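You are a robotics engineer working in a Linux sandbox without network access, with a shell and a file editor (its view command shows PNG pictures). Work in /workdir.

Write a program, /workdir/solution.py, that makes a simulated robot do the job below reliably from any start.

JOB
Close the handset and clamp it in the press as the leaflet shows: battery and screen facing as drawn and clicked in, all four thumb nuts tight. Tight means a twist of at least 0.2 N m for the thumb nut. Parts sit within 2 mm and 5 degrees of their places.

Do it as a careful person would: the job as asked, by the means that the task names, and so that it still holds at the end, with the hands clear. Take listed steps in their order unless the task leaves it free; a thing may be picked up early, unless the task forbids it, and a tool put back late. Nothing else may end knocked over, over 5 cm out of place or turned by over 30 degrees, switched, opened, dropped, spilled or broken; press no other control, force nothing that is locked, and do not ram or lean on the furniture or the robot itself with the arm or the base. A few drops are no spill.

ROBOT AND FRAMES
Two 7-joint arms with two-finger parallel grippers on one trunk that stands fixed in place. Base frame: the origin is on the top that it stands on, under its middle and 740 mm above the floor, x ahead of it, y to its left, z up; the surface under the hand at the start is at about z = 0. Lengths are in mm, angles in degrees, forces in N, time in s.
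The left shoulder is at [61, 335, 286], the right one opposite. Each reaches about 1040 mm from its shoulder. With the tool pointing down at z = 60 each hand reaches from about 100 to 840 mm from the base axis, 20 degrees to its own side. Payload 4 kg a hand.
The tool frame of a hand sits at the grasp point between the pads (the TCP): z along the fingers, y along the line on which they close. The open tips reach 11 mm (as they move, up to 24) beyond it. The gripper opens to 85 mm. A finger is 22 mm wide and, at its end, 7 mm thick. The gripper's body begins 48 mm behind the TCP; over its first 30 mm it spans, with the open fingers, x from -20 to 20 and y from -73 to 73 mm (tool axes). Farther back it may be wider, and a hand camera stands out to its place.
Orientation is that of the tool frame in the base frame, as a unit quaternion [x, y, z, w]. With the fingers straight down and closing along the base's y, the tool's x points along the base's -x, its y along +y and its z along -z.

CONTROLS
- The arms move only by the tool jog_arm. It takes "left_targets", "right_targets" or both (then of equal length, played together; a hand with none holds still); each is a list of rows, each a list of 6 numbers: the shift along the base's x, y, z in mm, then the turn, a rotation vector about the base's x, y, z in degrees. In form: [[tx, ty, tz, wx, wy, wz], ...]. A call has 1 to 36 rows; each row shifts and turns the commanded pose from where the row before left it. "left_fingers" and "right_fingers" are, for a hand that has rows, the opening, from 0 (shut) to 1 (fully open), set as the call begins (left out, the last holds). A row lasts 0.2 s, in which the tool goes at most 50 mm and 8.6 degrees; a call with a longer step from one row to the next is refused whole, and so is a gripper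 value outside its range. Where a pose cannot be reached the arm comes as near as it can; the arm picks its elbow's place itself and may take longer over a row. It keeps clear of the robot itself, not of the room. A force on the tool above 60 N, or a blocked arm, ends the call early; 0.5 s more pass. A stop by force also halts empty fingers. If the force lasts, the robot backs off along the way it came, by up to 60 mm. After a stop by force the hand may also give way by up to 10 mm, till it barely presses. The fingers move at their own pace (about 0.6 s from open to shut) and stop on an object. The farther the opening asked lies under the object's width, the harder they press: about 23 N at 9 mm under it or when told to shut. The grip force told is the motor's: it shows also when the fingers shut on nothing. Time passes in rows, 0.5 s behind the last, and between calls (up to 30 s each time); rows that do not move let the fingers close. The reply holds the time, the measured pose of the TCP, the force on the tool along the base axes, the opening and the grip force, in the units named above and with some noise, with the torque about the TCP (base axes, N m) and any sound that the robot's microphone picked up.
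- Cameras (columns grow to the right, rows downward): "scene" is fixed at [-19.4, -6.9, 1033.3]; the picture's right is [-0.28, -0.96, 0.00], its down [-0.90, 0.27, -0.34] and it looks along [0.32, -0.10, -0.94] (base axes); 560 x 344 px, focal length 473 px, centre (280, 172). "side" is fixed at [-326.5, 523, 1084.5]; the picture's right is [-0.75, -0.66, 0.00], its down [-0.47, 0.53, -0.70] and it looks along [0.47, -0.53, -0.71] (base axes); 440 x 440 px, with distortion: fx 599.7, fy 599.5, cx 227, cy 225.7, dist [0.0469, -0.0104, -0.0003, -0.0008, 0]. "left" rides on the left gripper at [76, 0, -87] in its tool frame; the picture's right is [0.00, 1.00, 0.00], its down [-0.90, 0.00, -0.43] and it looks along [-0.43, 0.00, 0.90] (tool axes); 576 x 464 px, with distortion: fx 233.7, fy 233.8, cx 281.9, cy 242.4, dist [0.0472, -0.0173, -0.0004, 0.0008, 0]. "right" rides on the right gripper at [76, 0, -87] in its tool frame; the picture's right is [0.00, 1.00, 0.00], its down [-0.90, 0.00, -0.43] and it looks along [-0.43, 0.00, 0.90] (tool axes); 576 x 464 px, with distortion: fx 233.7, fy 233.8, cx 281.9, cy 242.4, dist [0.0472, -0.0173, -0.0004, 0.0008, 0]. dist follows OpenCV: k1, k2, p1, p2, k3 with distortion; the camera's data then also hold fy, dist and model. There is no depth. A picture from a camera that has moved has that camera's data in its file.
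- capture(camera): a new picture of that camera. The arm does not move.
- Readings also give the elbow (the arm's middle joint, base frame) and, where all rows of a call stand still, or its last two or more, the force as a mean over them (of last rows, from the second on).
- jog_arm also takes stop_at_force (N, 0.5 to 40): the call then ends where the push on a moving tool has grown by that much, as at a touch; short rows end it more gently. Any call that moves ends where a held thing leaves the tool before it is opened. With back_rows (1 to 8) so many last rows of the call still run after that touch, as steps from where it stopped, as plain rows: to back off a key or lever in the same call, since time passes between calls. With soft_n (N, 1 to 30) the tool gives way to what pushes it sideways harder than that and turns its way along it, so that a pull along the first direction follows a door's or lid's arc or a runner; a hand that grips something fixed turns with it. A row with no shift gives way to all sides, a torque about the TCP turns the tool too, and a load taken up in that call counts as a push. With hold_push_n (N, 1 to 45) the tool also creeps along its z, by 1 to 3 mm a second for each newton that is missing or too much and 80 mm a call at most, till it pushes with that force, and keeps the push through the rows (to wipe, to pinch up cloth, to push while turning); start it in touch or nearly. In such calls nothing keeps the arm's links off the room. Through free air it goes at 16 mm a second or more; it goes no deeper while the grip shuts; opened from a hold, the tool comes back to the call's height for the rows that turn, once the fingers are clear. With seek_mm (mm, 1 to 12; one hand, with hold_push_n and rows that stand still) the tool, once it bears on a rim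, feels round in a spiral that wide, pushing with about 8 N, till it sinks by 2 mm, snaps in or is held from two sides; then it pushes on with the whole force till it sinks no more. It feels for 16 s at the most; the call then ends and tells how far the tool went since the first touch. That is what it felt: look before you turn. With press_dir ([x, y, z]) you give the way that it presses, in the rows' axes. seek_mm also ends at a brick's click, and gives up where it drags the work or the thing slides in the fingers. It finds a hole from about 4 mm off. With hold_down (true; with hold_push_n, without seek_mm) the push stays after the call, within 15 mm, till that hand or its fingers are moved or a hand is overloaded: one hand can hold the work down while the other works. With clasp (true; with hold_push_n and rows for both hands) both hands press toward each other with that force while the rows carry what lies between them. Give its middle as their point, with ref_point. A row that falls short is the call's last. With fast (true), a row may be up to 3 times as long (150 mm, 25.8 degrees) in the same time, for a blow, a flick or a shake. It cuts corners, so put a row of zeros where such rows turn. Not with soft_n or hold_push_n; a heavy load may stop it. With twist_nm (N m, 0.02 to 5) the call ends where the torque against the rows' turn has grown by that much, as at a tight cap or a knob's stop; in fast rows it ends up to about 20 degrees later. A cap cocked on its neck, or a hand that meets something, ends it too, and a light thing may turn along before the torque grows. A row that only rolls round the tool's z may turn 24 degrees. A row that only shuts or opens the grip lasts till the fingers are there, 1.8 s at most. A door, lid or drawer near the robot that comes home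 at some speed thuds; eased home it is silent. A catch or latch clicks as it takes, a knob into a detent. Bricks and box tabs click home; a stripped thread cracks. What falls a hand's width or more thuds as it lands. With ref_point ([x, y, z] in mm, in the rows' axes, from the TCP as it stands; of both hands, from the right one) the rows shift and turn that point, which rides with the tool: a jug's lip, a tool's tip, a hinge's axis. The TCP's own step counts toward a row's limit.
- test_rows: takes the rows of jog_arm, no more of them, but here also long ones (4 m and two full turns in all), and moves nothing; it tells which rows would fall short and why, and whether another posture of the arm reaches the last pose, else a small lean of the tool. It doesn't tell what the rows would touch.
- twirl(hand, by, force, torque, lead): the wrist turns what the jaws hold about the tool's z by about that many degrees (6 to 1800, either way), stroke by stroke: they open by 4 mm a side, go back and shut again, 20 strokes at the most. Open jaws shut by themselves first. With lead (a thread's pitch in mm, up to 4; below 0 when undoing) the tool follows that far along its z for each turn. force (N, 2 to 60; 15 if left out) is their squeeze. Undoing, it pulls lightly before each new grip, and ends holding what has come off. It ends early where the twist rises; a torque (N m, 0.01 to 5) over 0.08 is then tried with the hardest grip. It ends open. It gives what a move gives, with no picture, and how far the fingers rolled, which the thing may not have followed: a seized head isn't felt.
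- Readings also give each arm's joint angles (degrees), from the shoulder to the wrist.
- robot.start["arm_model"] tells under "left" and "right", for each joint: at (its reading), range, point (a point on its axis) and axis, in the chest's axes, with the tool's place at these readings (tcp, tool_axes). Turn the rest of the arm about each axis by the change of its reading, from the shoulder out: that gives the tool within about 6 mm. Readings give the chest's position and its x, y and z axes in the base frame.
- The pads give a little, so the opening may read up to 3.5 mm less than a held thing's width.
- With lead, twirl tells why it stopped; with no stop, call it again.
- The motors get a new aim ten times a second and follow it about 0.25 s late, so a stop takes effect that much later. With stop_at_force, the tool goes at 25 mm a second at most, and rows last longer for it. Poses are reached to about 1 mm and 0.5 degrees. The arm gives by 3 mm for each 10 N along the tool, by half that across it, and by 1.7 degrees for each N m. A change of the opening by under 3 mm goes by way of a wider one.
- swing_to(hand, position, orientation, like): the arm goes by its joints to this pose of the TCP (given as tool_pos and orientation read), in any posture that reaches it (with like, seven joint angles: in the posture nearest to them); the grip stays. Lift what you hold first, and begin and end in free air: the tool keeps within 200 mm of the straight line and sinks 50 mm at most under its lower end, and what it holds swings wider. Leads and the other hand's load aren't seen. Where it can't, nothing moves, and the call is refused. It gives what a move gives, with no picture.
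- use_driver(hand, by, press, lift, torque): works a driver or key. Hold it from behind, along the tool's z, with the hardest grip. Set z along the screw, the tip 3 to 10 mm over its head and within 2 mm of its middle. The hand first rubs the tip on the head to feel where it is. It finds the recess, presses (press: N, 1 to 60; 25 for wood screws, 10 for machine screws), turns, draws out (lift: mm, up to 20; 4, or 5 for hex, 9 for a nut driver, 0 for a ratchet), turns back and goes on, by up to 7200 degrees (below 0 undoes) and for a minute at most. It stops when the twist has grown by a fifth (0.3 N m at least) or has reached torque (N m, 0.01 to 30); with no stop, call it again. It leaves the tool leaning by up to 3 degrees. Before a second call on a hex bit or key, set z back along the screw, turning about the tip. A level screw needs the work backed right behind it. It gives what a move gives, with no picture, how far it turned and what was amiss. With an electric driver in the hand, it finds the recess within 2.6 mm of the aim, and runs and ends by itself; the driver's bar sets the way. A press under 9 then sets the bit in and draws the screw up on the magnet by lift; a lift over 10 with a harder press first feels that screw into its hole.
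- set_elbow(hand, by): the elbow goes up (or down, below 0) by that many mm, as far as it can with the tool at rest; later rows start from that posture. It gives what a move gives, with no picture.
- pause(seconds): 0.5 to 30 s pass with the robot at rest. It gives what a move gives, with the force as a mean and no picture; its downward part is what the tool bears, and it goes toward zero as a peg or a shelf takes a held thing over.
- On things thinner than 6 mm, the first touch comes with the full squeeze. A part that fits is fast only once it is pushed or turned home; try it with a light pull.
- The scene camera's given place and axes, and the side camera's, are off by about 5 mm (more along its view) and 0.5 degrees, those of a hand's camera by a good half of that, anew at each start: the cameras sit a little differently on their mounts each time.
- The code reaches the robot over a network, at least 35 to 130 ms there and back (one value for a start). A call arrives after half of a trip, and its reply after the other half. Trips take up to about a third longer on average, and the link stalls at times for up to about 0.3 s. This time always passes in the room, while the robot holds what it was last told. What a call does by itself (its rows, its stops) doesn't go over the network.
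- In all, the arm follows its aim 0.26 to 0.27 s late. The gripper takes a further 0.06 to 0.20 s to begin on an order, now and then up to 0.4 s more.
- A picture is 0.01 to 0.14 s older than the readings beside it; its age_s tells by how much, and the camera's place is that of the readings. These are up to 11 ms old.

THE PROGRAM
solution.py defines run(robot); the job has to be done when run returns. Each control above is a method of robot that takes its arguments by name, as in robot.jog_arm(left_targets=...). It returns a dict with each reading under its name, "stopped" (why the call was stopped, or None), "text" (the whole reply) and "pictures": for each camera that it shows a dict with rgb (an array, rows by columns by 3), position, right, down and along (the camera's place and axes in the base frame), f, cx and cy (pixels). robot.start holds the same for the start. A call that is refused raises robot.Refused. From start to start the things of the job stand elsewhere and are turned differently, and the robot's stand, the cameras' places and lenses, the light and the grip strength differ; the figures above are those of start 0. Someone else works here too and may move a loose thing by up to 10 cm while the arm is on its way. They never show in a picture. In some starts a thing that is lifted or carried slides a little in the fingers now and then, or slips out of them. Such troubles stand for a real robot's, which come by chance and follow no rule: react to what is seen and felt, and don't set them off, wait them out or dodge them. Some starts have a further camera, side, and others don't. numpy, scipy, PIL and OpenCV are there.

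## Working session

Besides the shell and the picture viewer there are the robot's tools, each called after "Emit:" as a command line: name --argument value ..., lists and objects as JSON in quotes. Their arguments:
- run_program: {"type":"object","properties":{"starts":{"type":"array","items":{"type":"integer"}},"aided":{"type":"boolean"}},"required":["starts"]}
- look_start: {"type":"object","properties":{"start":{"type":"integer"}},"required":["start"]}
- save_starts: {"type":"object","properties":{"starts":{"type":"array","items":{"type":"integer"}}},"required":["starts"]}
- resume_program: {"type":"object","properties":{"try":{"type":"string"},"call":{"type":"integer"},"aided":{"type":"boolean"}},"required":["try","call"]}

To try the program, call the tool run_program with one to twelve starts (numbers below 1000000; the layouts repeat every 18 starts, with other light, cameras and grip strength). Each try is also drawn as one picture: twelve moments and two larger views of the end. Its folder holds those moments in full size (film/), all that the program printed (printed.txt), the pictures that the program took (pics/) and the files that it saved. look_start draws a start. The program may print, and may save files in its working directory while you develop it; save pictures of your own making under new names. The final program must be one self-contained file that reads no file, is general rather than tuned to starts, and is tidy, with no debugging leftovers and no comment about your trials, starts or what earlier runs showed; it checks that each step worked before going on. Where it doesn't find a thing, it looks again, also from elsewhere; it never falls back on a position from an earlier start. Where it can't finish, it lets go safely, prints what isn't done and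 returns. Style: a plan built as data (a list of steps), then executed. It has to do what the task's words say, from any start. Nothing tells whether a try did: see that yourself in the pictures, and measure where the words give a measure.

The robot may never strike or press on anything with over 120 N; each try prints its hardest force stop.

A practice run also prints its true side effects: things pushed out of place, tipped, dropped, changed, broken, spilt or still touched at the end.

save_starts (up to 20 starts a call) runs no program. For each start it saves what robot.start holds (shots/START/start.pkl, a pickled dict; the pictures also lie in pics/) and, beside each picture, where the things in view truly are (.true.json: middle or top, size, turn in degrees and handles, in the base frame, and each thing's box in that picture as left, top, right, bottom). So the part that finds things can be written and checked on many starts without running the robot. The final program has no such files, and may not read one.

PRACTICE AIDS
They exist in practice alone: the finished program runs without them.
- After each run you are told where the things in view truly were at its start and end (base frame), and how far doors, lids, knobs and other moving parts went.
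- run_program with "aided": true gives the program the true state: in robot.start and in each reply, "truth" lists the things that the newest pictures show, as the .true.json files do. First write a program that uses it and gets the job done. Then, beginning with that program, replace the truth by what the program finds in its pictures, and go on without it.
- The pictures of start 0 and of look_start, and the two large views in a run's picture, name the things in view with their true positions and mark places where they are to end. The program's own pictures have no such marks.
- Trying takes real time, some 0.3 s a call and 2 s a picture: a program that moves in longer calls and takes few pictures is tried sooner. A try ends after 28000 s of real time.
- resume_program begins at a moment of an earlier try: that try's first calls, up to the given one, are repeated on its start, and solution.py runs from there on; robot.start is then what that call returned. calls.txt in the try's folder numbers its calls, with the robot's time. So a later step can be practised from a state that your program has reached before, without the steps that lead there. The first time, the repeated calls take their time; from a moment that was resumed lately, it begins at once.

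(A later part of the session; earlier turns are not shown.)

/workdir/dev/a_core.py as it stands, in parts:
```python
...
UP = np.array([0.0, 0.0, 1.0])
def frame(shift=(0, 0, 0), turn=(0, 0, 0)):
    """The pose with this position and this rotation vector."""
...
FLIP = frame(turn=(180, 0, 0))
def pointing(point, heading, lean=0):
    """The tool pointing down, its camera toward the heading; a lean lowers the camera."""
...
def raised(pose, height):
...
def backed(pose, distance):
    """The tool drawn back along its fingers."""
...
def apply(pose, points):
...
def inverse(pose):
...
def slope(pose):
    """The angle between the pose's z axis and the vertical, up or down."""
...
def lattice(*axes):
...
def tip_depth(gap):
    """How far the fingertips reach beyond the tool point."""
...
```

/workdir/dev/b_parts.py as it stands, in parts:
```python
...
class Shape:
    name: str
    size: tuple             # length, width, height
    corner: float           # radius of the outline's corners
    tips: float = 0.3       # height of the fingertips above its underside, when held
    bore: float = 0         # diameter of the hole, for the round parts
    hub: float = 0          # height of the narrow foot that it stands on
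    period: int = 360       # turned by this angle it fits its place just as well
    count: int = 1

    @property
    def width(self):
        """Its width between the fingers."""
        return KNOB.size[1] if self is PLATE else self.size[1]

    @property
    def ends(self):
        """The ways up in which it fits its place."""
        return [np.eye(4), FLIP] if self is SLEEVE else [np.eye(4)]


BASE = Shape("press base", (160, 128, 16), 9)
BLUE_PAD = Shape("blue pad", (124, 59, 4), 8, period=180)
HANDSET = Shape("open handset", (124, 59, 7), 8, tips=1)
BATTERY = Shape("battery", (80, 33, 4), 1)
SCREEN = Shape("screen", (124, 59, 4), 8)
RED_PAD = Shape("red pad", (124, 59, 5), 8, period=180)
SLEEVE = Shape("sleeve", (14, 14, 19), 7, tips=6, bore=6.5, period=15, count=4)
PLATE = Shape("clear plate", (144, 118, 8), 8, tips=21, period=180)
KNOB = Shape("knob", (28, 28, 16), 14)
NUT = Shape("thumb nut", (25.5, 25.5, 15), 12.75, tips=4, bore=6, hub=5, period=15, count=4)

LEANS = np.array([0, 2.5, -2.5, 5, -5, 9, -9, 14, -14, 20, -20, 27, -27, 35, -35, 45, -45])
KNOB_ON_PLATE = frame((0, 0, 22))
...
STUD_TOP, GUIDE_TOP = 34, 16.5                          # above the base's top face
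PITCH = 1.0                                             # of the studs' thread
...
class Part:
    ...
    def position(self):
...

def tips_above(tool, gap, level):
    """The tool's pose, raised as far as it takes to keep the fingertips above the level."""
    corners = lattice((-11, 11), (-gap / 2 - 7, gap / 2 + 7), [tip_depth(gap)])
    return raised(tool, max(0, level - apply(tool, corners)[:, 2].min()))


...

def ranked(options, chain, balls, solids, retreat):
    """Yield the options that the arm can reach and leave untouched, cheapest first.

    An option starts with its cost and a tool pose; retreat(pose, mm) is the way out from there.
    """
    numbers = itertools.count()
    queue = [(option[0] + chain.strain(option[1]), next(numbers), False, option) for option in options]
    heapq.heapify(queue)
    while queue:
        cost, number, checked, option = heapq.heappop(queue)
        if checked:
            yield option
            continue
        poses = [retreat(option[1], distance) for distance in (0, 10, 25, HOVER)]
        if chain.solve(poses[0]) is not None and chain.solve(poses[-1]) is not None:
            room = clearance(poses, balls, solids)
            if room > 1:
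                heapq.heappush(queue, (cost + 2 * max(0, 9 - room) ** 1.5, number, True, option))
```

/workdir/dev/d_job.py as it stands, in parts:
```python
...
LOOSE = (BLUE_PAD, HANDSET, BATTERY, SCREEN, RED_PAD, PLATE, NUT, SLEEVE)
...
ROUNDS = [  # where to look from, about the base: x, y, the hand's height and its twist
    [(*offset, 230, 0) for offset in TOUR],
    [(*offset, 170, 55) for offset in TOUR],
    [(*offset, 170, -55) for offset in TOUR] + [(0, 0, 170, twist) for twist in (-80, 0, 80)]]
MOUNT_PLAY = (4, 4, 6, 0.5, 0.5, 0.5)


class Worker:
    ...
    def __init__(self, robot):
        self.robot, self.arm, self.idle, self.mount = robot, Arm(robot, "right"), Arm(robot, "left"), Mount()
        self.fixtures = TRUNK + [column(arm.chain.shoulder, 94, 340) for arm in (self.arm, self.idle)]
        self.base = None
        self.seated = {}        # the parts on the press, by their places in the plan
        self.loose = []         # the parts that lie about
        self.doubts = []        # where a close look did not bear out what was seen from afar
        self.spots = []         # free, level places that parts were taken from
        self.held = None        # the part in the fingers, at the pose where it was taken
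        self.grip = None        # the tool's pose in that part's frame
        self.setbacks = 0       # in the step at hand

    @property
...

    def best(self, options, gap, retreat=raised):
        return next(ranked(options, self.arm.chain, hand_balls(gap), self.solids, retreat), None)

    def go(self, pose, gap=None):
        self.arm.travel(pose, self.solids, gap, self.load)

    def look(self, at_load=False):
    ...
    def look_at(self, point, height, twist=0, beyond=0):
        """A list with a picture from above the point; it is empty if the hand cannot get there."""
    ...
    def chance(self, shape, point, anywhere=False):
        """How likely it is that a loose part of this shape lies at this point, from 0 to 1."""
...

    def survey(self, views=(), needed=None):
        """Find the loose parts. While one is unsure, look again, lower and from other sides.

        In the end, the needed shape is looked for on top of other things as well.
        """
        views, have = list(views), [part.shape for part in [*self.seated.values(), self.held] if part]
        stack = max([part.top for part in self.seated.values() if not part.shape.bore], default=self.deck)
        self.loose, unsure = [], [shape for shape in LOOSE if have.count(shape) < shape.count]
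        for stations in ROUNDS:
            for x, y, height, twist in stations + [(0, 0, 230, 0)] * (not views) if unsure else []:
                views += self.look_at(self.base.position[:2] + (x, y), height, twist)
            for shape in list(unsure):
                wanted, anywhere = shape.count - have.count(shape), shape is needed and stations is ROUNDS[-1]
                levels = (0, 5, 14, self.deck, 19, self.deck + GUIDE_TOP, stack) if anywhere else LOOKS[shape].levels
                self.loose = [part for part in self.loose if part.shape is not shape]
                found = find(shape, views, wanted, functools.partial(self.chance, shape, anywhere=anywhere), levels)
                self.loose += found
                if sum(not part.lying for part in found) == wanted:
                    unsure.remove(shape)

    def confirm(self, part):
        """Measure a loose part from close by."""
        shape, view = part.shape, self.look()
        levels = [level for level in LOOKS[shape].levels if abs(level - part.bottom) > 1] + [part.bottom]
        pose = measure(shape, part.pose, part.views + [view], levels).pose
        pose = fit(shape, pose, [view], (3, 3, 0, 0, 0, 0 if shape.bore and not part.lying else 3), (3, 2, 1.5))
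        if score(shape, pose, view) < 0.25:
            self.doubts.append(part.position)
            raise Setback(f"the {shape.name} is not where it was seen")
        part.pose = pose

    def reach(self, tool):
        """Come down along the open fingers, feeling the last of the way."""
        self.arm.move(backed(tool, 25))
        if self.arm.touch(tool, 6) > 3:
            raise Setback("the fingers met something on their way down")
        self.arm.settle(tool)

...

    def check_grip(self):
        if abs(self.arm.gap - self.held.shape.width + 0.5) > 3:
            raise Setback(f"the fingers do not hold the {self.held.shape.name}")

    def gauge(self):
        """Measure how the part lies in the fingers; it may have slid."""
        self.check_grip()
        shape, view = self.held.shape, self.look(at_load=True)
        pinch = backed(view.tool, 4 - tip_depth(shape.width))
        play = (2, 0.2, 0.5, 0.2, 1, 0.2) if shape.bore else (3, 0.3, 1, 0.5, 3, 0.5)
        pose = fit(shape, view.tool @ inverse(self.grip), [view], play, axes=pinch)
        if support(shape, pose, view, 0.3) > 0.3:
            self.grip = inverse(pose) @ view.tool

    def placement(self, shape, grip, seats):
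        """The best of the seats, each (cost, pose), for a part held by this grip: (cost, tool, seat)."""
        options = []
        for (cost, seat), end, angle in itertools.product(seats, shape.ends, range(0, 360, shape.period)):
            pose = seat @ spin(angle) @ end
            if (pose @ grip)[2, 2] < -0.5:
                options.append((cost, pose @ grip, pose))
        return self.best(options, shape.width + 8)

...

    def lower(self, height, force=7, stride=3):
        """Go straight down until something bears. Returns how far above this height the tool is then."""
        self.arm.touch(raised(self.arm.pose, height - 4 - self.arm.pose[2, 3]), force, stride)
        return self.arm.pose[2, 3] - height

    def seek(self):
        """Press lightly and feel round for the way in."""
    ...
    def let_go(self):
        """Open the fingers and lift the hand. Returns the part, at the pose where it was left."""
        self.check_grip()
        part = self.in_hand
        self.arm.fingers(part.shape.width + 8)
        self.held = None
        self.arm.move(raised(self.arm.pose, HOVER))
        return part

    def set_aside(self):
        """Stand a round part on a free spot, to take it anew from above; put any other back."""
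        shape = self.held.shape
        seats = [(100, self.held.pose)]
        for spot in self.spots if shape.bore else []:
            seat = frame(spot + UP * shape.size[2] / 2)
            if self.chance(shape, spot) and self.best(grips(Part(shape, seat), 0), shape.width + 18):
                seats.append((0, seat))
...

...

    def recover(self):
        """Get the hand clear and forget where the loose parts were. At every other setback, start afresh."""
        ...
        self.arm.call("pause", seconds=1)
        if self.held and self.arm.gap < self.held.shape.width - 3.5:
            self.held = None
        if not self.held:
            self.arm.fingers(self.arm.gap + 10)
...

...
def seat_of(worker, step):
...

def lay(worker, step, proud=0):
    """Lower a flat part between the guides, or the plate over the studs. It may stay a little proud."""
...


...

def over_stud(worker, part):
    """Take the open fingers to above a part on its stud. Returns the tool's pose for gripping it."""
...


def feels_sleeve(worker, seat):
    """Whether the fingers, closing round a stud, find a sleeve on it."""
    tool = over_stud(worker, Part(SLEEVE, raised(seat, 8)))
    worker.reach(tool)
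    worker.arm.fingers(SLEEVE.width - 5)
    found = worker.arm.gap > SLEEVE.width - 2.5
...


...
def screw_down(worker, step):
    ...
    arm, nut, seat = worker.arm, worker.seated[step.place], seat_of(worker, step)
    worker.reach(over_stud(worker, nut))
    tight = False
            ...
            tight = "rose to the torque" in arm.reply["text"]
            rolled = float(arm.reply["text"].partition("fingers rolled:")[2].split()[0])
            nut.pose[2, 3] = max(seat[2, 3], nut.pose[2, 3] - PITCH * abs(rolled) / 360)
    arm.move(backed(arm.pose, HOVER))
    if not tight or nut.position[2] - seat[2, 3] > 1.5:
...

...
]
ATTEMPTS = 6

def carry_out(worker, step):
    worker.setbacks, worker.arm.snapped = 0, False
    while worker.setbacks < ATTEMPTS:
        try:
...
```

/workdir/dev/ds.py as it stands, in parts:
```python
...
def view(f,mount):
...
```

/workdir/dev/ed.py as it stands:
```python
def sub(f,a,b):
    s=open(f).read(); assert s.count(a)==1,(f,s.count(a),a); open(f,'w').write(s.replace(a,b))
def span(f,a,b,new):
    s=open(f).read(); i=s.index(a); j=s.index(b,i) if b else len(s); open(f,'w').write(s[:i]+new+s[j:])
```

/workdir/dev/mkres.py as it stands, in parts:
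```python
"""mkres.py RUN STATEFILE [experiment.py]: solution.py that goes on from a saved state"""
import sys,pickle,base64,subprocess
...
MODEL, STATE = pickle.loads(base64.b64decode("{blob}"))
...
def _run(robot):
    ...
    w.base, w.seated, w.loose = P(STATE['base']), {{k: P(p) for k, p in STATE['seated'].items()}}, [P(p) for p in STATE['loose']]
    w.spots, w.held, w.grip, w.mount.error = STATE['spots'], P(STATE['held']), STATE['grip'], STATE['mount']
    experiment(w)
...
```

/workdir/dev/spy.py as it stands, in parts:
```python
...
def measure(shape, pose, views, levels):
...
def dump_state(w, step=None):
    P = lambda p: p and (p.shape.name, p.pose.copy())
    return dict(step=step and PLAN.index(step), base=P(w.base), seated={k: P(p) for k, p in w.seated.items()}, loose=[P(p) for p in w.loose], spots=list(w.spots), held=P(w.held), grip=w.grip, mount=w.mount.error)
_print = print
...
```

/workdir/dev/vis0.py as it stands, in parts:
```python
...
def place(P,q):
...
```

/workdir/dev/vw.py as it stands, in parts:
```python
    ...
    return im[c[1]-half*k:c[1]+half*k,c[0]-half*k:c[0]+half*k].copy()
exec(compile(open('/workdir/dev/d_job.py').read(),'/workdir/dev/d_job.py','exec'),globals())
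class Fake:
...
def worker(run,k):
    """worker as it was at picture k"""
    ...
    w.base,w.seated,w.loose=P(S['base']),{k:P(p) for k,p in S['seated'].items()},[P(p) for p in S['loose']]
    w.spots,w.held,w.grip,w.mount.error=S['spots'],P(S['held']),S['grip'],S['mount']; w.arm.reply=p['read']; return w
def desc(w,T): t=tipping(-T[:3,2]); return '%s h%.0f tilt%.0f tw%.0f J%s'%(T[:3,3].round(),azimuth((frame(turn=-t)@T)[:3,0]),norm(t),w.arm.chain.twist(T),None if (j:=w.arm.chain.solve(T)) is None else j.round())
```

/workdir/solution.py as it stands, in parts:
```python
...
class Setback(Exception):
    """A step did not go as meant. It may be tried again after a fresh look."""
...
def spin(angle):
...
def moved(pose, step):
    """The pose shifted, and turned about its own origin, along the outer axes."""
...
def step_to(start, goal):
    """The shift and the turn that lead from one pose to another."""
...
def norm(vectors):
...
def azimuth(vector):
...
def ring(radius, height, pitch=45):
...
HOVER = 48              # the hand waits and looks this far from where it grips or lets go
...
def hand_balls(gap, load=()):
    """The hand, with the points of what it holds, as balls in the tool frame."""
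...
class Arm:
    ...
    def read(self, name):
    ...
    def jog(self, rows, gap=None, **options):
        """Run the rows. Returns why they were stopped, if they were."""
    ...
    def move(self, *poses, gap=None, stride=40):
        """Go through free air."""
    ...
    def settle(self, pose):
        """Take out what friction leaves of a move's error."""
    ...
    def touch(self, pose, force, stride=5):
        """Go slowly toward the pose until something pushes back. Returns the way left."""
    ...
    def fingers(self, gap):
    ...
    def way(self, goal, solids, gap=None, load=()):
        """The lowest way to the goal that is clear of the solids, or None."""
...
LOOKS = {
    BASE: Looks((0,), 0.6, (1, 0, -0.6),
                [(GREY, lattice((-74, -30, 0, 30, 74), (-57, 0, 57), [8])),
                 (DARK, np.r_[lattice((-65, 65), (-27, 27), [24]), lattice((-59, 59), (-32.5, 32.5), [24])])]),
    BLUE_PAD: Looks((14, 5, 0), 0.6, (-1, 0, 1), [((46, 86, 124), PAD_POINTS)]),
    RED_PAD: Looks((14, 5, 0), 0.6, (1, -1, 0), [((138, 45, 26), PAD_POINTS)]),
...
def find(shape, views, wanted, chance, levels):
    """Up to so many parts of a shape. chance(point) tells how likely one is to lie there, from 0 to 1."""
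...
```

```bash
cd /workdir/dev; cat > m1.py <<'E'
from ed import *
f='b_parts.py'
sub(f,'''    tips: float = 0.3       # height of the fingertips above its underside, when held
''','''    bite: float = 6         # how far the fingertips should reach past its waist
    waist: float = 0        # where it is gripped, above its middle
''')
span(f,'    @property\n    def ends','BASE = Shape','''    @property
    def ends(self):
        """The ways up in which it fits its place."""
        return [np.eye(4), FLIP] if self is SLEEVE else [np.eye(4)]

    @property
    def flat(self):
        """Whether it is gripped by its long edges, rather than by something round."""
        return not self.bore and self is not PLATE

    def askew(self, grip):
        """The angle by which a tool that holds it so must lean to set it upright."""
        return min(np.degrees(np.arccos(np.clip(-(end @ grip)[2, 2], -1, 1))) for end in self.ends)

    def bite_of(self, grip):
        return tip_depth(self.width) - apply(inverse(grip), self.waist * UP)[2]


''')
span(f,'BLUE_PAD = Shape','LEANS =','''BLUE_PAD = Shape("blue pad", (124, 59, 4), 8, period=180)
HANDSET = Shape("open handset", (124, 59, 7), 8)
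BATTERY = Shape("battery", (80, 33, 4), 1)
SCREEN = Shape("screen", (124, 59, 4), 8)
RED_PAD = Shape("red pad", (124, 59, 5), 8, bite=5, period=180)
SLEEVE = Shape("sleeve", (14, 14, 19), 7, bite=3.5, bore=6.5, period=15, count=4)
PLATE = Shape("clear plate", (144, 118, 8), 8, bite=5, waist=22, period=180)
KNOB = Shape("knob", (28, 28, 16), 14)
NUT = Shape("thumb nut", (25.5, 25.5, 15), 12.75, waist=2.5, bore=6, hub=5, period=15, count=4)

''')
span(f,'def tips_above','def ranked','''def tips_level(tool, gap):
    """The height of the fingertips' lowest corner."""
    return apply(tool, lattice((-11, 11), (-gap / 2 - 7, gap / 2 + 7), [tip_depth(gap)]))[:, 2].min()


def tips_above(tool, gap, level):
    """The tool's pose, raised as far as it takes to keep the fingertips above the level."""
    return raised(tool, max(0, level - tips_level(tool, gap)))


def grips(part, most=45):
    """Ways to take hold of a part, leaning at most so far from square: (cost, the tool's pose, the part).

    A flat part may be gripped off its middle, and short of its underside where it lies on something.
    """
    shape, headings, holds = part.shape, range(0, 360, 15), [(0, 0, part.shape.bite)]
    floor = 0.3 if shape.flat else part.bottom + 0.3
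    if shape.flat:
        headings, holds = (0, 180), lattice(np.linspace(-0.36, 0.36, 7) * shape.size[0], [0], (shape.bite, shape.size[2] / 2 - 0.3))
    for heading, quarter, lean in itertools.product(headings, range(0, 360, 90), LEANS[abs(LEANS) <= most]):
        square, slant = part.pose @ pointing(shape.waist * UP, heading, quarter), frame(turn=(0, lean, 0))
        if abs(square[2, 1]) > 0.6 or (square @ slant)[2, 2] > -0.53:
            continue
        for hold in holds:
            tool = backed(square @ frame(hold) @ slant, tip_depth(shape.width))
            lift = max(0, floor - tips_level(tool, shape.width))
            tool = raised(frame(square[:3, 0] * min(lift, 6) * -np.tan(np.radians(lean))) @ tool, lift)
            grip = inverse(part.pose) @ tool
            if shape.bite_of(grip @ frame((-hold[0] * np.cos(np.radians(lean)), 0, 0))) > 1.2:
                yield 1.2 * shape.askew(grip) + slope(tool) + 150 * abs(tool[2, 1]) + abs(hold[0]) + 4 * (shape.bite - hold[2]), tool, part


''')
E
echo
```

```text
(no output)
```

```bash
cd /workdir/dev; cat > m1.py <<'E'
from ed import *
f='b_parts.py'
sub(f,'''    tips: float = 0.3       # height of the fingertips above its underside, when held
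''','''    bite: float = 6         # how far the fingertips should reach past its waist
    waist: float = 0        # where it is gripped, above its middle
''')
span(f,'    @property\n    def ends','BASE = Shape','''    @property
    def opening(self):
        """The gap at which the fingers come down round it."""
        return self.width + (18 if self.bore else 12)

    @property
    def flat(self):
        """Whether it is gripped by its long edges, rather than by something round."""
        return not self.bore and self is not PLATE

    @property
    def ends(self):
        """The ways up in which it fits its place."""
        return [np.eye(4), FLIP] if self is SLEEVE else [np.eye(4)]

    def askew(self, grip):
        """The angle by which the tool must lean, with this grip, to hold the part upright."""
        return min(np.degrees(np.arccos(np.clip(-(end @ grip)[2, 2], -1, 1))) for end in self.ends)

    def bite_of(self, grip):
        """How far the fingertips reach past the waist with this grip."""
        tips = apply(grip, tip_depth(self.width) * UP)
        return (tips - (tips[0] * self.flat, 0, self.waist)) @ grip[:3, 2]


''')
span(f,'BLUE_PAD = Shape','LEANS =','''BLUE_PAD = Shape("blue pad", (124, 59, 4), 8, period=180)
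HANDSET = Shape("open handset", (124, 59, 7), 8)
BATTERY = Shape("battery", (80, 33, 4), 1)
SCREEN = Shape("screen", (124, 59, 4), 8)
RED_PAD = Shape("red pad", (124, 59, 5), 8, bite=5, period=180)
SLEEVE = Shape("sleeve", (14, 14, 19), 7, bite=3.5, bore=6.5, period=15, count=4)
PLATE = Shape("clear plate", (144, 118, 8), 8, bite=5, waist=22, period=180)
KNOB = Shape("knob", (28, 28, 16), 14)
NUT = Shape("thumb nut", (25.5, 25.5, 15), 12.75, waist=2.5, bore=6, hub=5, period=15, count=4)

''')
span(f,'def tips_above','def ranked','''def tips_level(tool, gap):
    """The height of the fingertips' lowest corner."""
    return apply(tool, lattice((-11, 11), (-gap / 2 - 7, gap / 2 + 7), [tip_depth(gap)]))[:, 2].min()


def grips(part, most=45):
    """Ways to take hold of a part, leaning at most so far from square: (cost, the tool's pose, the part).

    A flat part is best gripped in its middle, with the fingertips well past its underside.
    """
    shape, headings, holds, floor = part.shape, range(0, 360, 15), [(0, 0, part.shape.bite)], part.bottom
    if shape.flat:
        places = np.linspace(-0.36, 0.36, 7) * shape.size[0]
        headings, holds, floor = (0, 180), lattice(places, [0], (shape.bite, shape.size[2] / 2 - 0.3)), 0
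    for heading, quarter, lean in itertools.product(headings, range(0, 360, 90), LEANS[abs(LEANS) <= most]):
        square, slant = part.pose @ pointing(shape.waist * UP, heading, quarter), frame(turn=(0, lean, 0))
        for hold in holds if abs(square[2, 1]) < 0.6 and (square @ slant)[2, 2] < -0.53 else []:
            tool = backed(square @ frame(hold) @ slant, tip_depth(shape.width))
            lift = max(0, floor + 0.3 - tips_level(tool, shape.width))
            tool = frame(lift * UP + min(lift, 6) * np.tan(np.radians(lean)) * square[:3, 0]) @ tool
            grip = inverse(part.pose) @ tool
            if shape.bite_of(grip) > 1.2:
                leaning = 2 * shape.askew(grip) + slope(tool) + 150 * abs(tool[2, 1])
                yield leaning + abs(hold[0]) + 6 * (shape.bite - hold[2]), tool, part


''')
sub(f,'for distance in (0, 10, 25, HOVER)]','for distance in (1.5, 10, 25, HOVER)]')

f='d_job.py'
sub(f,'''        self.spots = []         # free, level places that parts were taken from
''','''        self.spots = []         # parts at the poses where they stood level before they were taken
''')
sub(f,'''        self.setbacks = 0       # in the step at hand
''','''        self.squeeze = 6        # how far under a part's width the fingers are told to close
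        self.begin_step()

    def begin_step(self):
        self.setbacks, self.arm.snapped = 0, False
        self.tried = []         # the tool's poses in the grips tried so far
        self.fell_at = None     # where a part slipped out of the fingers
''')
sub(f,'''    @property
    def in_hand(self):''','''    @property
    def stack(self):
        """The height of the top of what lies between the guides."""
        return max([part.top for part in self.seated.values() if not part.shape.bore], default=self.deck)

    @property
    def in_hand(self):''')
span(f,'    def best(self','    def go(self','''    def ranked(self, options, gap, retreat=raised):
        return ranked(options, self.arm.chain, hand_balls(gap), self.solids, retreat)

    def best(self, options, gap, retreat=raised):
        return next(self.ranked(options, gap, retreat), None)

''')
span(f,'    def survey(','    def confirm(','''    def survey(self, views=(), needed=None):
        """Find the loose parts. While one is unsure, look again, lower and from other sides.

        The needed shape is looked for on top of other things as well, in the end or after a fall.
        """
        views, have = list(views), [part.shape for part in [*self.seated.values(), self.held] if part]
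        for twist in (70, 0, -70) if self.fell_at is not None else ():
            views += self.look_at(self.fell_at, 130, twist, -45)
        self.loose, unsure = [], [shape for shape in LOOSE if have.count(shape) < shape.count]
        for stations in ROUNDS:
            for x, y, height, twist in stations + [(0, 0, 230, 0)] * (not views) if unsure else []:
                views += self.look_at(self.base.position[:2] + (x, y), height, twist)
            for shape in list(unsure):
                anywhere = shape is needed and (stations is ROUNDS[-1] or self.fell_at is not None)
                levels = (0, 5, 14, self.deck, 19, self.deck + GUIDE_TOP, self.stack) if anywhere else LOOKS[shape].levels
                wanted = shape.count - have.count(shape)
                self.loose = [part for part in self.loose if part.shape is not shape]
                found = find(shape, views, wanted, functools.partial(self.chance, shape, anywhere=anywhere), levels)
                self.loose += found
                if sum(not part.lying or part.score > 0.4 and len(part.views) > 5 for part in found) == wanted:
                    unsure.remove(shape)

''')
span(f,'    def reach(','    def check_grip(','''    def reach(self, part, tool):
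        """Bring the open fingers down round a part, as far as what it lies on lets them go."""
        self.arm.move(backed(tool, 25))
        short = self.arm.touch(tool, 6)
        if self.arm.reply["stopped"]:
            tool = backed(tool, max(short, 0))
            if part.shape.bite_of(inverse(part.pose) @ tool) < 0.8:
                raise Setback("the fingers met something on their way down")
        self.arm.settle(tool)

    def grasp(self, part, tool):
        self.reach(part, tool)
        miss = apply(inverse(tool), self.arm.pose[:3, 3]) * [1, 0, 1]       # the fingers centre it along y
        self.arm.fingers(part.shape.width - self.squeeze)
        self.held, self.grip = part, inverse(part.pose) @ tool @ frame(miss)
        self.check_grip()
        self.squeeze = np.clip(self.squeeze * GRIP_FORCE / max(self.arm.read("grasp_force"), 1), 5.5, 9)

    def repeats(self, tool):
        """How often a grip much like this one has been tried."""
        return sum(norm(tool[:3, 3] - old[:3, 3]) < 10 and abs(tool[:3, 1] @ old[:3, 1]) > 0.93 for old in self.tried)

    def pick(self, shape, suits):
        """Take up a loose part, if possible by a grip that suits what comes next."""
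        if not any(part.shape is shape for part in self.loose):
            self.survey(needed=shape)
        parts = [part for part in self.loose if part.shape is shape]
        options = [(cost + 60 * self.repeats(tool), tool, part) for each in parts for cost, tool, part in grips(each)]
        spare, options = itertools.tee(self.ranked(options, shape.opening, backed))
        options = (option for option in options
                   if self.repeats(option[1]) < 2 and suits(inverse(option[2].pose) @ option[1]))
        for _, tool, part in itertools.islice(itertools.chain(options, spare), 12):
            if self.arm.way(backed(tool, HOVER), self.solids, shape.opening):
                break
        else:
            self.doubts += [part.position for part in parts]
            raise Setback(f"no {shape.name} is to be seen within reach")
        self.tried.append(tool)
        grip = inverse(part.pose) @ tool
        if len(part.views) < 2 or slope(part.pose) > 1:
            for twist in (60, -60):
                part.views += self.look_at(part.position, 110, twist, -45)
        self.go(backed(tool, HOVER), shape.opening)
        self.confirm(part)
        self.grasp(part, part.pose @ grip)
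        self.loose.remove(part)
        if slope(part.pose) < 1 and part.bottom < (15 if shape.flat else 7):
            self.spots.append(part)
        self.arm.move(raised(self.arm.pose, HOVER))

''')
sub(f,'else (3, 0.3, 1, 0.5, 3, 0.5)','else (3, 0.3, 1.5, 0.5, 3, 0.5)')
sub(f,'pinch = backed(view.tool, 4 - tip_depth(shape.width))','pinch = backed(view.tool, 5 - tip_depth(shape.width))')
span(f,'    def placement(','    def lower(','''    def placements(self, shape, grip, seats):
        """Yield the ways to put a part held by this grip on the seats, best first: (cost, tool, seat)."""
        options = []
        for (cost, seat), end, angle in itertools.product(seats, shape.ends, range(0, 360, shape.period)):
            pose = seat @ spin(angle) @ end
            tool = pose @ grip
            if tool[2, 2] < -0.5:
                options.append((cost + 150 * abs(tool[2, 1]), tool, pose))
        return self.ranked(options, shape.width + 8)

    def bring(self, shape, seats, entry, most=55):
        """Fetch a part and hold it over one of the seats, each (cost, pose), its underside at the entry's height.

        The tool may lean at most so far. Returns the tool's pose for the part on that seat.
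        """
        def suits(grip):
            return shape.askew(grip) <= most and next(self.placements(shape, grip, seats), None)

        for _ in range(4):
            if not self.held:
                self.pick(shape, suits)
            if option := suits(self.grip):
                self.go(raised(option[1], HOVER - 5))
                self.gauge()
                if shape.askew(self.grip) <= most:
                    tool = option[2] @ self.grip
                    over = raised(tool, max(entry - Part(shape, option[2]).bottom,
                                            self.stack + 3 - tips_level(tool, shape.width)))
                    self.arm.move(over)
                    self.arm.settle(over)
                    return tool
            self.set_aside()
        raise Setback(f"no grip brings the {shape.name} to its place")

''')
span(f,'    def set_aside(','    def recover(','''    def free_seats(self, shape):
        """Yield places to put a part down: (cost, pose). A round one may also lie, or stand on its head."""
        for number, spot in enumerate(self.spots):
            if spot.shape is shape and not shape.bore:
                yield 20 * number, spot.pose
            elif shape.bore and not spot.shape.flat and self.chance(shape, spot.position):
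                for tilt, yaw in [(0, 0), (180, 0)] + [(90, yaw) for yaw in range(0, 360, 30)]:
                    rest = Part(shape, spin(yaw) @ frame(turn=(0, tilt, 0)))
                    yield tilt, frame((*spot.position[:2], spot.bottom - rest.bottom)) @ rest.pose

    def set_aside(self):
        """Put the held part down where it can be taken with a better grip; failing that, where it lay."""
        def helps(tool, seat):
            part = Part(shape, seat)
            if shape.bore and tips_level(tool, shape.width) < part.bottom - 4.5:
                return False
            option = self.best(grips(part), shape.opening, backed)
            return option and shape.askew(inverse(seat) @ option[1]) < max(5.5, shape.askew(inverse(seat) @ FLIP) - 40)

        shape = self.held.shape
        options = (option for option in self.placements(shape, self.grip, self.free_seats(shape)) if helps(*option[1:]))
        option = next(options, None) or next(self.placements(shape, self.grip, [(0, self.held.pose)]), None)
        if option is None:
            raise Setback(f"there is no free spot for the {shape.name}")
        self.go(raised(option[1], HOVER))
        self.arm.move(raised(option[1], 14))
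        if not -3 < self.lower(option[1][2, 3], 4) < 7:
            raise Setback(f"the {shape.name} did not come to rest where it should")
        self.let_go()
        self.loose.append(Part(shape, option[2]))

    def inspect(self, shape, seat, slack=2):
        """The part on this seat, as pictures place it, or None if it isn't seen there, give or take the slack."""
        views, level = [], Part(shape, seat).bottom
        for twist in (None, 60, -60):
            views += self.look_at(seat[:3, 3], level + 75, twist) if twist else [self.look()]
            parts = [measure(shape, seat, views, [level])]
            if slack > 5:
                parts += find(shape, views, 1, lambda point: norm(point[:2] - seat[:2, 3]) < 30, [level + 3])
            part = max(parts, key=lambda part: part.score)
            error = step_to(seat, part.pose)
            if (part.score > 0.7 * LOOKS[shape].least and norm(error[:2]) < slack
                    and abs(error[2]) < 2 + slack / 2 and norm(error[3:]) < 3 + slack):
                return Part(shape, moved(seat, error * [1, 1, 0, 0, 0, 1]))
        return None

''')
sub(f,'''        """Open the fingers and lift the hand. Returns the part, at the pose where it was left."""
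        self.check_grip()
        part = self.in_hand
        self.arm.fingers(part.shape.width + 8)
        self.held = None
        self.arm.move(raised(self.arm.pose, HOVER))
        return part
''','''        """Open the fingers and lift the hand."""
        self.check_grip()
        self.arm.fingers(self.held.shape.width + 8)
        self.held = None
        self.arm.move(raised(self.arm.pose, HOVER))
''')
sub(f,'''        if self.held and self.arm.gap < self.held.shape.width - 3.5:
            self.held = None
''','''        if self.held and self.arm.gap < self.held.shape.width - 3.5:
            self.held, self.fell_at = None, self.arm.pose[:3, 3]
''')
sub(f,'MOUNT_PLAY = (4, 4, 6, 0.5, 0.5, 0.5)\n','MOUNT_PLAY = (4, 4, 6, 0.5, 0.5, 0.5)\nGRIP_FORCE = 18         # N\n')
span(f,'def lay(','def over_stud','''def lay(worker, step, slack=2):
    """Lower a flat part between the guides, or the plate over the studs, till it or the fingertips bear."""
    shape, seat = step.shape, seat_of(worker, step)
    part = worker.in_doubt and worker.inspect(shape, seat, slack)
    if not part:
        entry = worker.deck + 3 + (STUD_TOP if shape is PLATE else GUIDE_TOP)
        tool = raised(worker.bring(shape, [(0, raised(seat, 12))], entry), -12)
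        proud = max(0, worker.stack - tips_level(tool, shape.width))
        short = worker.lower(tool[2, 3])
        for _ in range(2):
            if short > proud + 1.5:
                worker.seek()
                short = worker.lower(tool[2, 3])
        if not -2.5 < short < proud + 2.5:
            raise Setback(f"the {shape.name} did not go down into its place")
        worker.let_go()
        part = worker.inspect(shape, seat, slack)
    if not part:
        raise Setback(f"the {shape.name} is not seen in its place")
    worker.seated[step.place] = part


def click_in(worker, step):
    """Lay a part on the handset, slide and rub it till it clicks, and press on both its ends."""
    arm, seat, (length, _, thickness) = worker.arm, seat_of(worker, step), step.shape.size
    worker.seated.pop(step.place, None)
    lay(worker, step, slack=14)
    part, heading = worker.seated[step.place], azimuth(arm.pose[:3, 0])
    for along in (0, 0.3 * length, -0.3 * length):
        tool = pointing(apply(part.pose, (along, 0, thickness / 2 + tip_depth(0))), heading)
        arm.move(raised(tool, 12), gap=0)
        worker.lower(tool[2, 3] - 3, force=10, stride=1.5)
        for radius in (1.5, 2.5, 3.5):
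            if not arm.snapped and arm.pose[2, 3] > tool[2, 3] + 0.4:
                circle = np.diff(np.r_[[(0, 0, 0)], ring(radius, 0), [(radius, 0, 0), (0, 0, 0)]], axis=0)
                arm.jog(np.r_[[step_to(part.pose, seat) / 4] * 4, np.c_[circle, 0 * circle]], hold_push_n=6)
                part.pose = seat
        proud = arm.pose[2, 3] - tool[2, 3]
        arm.move(raised(arm.pose, 12))
    arm.move(raised(tool, HOVER))
    if proud > (1.2 if arm.snapped else 0.4):
        raise Setback(f"the {step.shape.name} did not click in")


''')
sub(f,'''    tool = over_stud(worker, Part(SLEEVE, raised(seat, 8)))
    worker.reach(tool)
''','''    sleeve = Part(SLEEVE, raised(seat, 8))
    tool = over_stud(worker, sleeve)
    worker.reach(sleeve, tool)
''')
sub(f,'worker.reach(over_stud(worker, nut))','worker.reach(nut, over_stud(worker, nut))')
sub(f,'''            rolled = float(arm.reply["text"].partition("fingers rolled:")[2].split()[0])
            nut.pose[2, 3] = max(seat[2, 3], nut.pose[2, 3] - PITCH * abs(rolled) / 360)
''','''            nut.pose[2, 3] = max(seat[2, 3], nut.pose[2, 3] - PITCH * abs(arm.reply["fingers rolled"]) / 360)
''')
sub(f,'    worker.setbacks, worker.arm.snapped = 0, False\n    while','    worker.begin_step()\n    while')
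sub(f,'ATTEMPTS = 6','ATTEMPTS = 8')
E
PYTHONPATH=. python m1.py && python - <<'E'
from ed import *
sub('spy.py',"spots=list(w.spots)","spots=[P(p) for p in w.spots]")
sub('vw.py',"w.spots,w.held,w.grip,w.mount.error=S['spots'],","w.spots,w.held,w.grip,w.mount.error=[P(p) if isinstance(p,tuple) else Part(SLEEVE,frame(p+[0,0,9.5])) for p in S['spots']],")
sub('mkres.py',"= STATE['spots'], P","= [P(p) if isinstance(p, tuple) else Part(SLEEVE, frame(p + [0, 0, 9.5])) for p in STATE['spots']], P")
E
grep -n "tips_above\|\.tips\b\|placement(" *.py | grep -v "^m1\|^p[0-9]\|^t[0-9]\|^q\|^c[0-9]\|^k"; ./mk.sh a_core b_parts c_see d_job dbg truth spy; ls ../runs/023_start0/state* ../runs/023_start12/state*; python -m pyflakes ../solution.py | head
```

```text
../runs/023_start0/state000.pkl
../runs/023_start0/state111.pkl
../runs/023_start0/state129.pkl
../runs/023_start0/state150.pkl
../runs/023_start0/state180.pkl
../runs/023_start0/state208.pkl
../runs/023_start0/state227.pkl
../runs/023_start0/state250.pkl
../runs/023_start0/state272.pkl
../runs/023_start0/state293.pkl
../runs/023_start12/state000.pkl
../runs/023_start12/state109.pkl
../runs/023_start12/state131.pkl
../runs/023_start12/state157.pkl
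../runs/023_start12/state194.pkl
../runs/023_start12/state223.pkl
../runs/023_start12/state242.pkl
../runs/023_start12/state268.pkl
../runs/023_start12/state292.pkl
../runs/023_start12/state312.pkl
python3.13: No module named pyflakes
```

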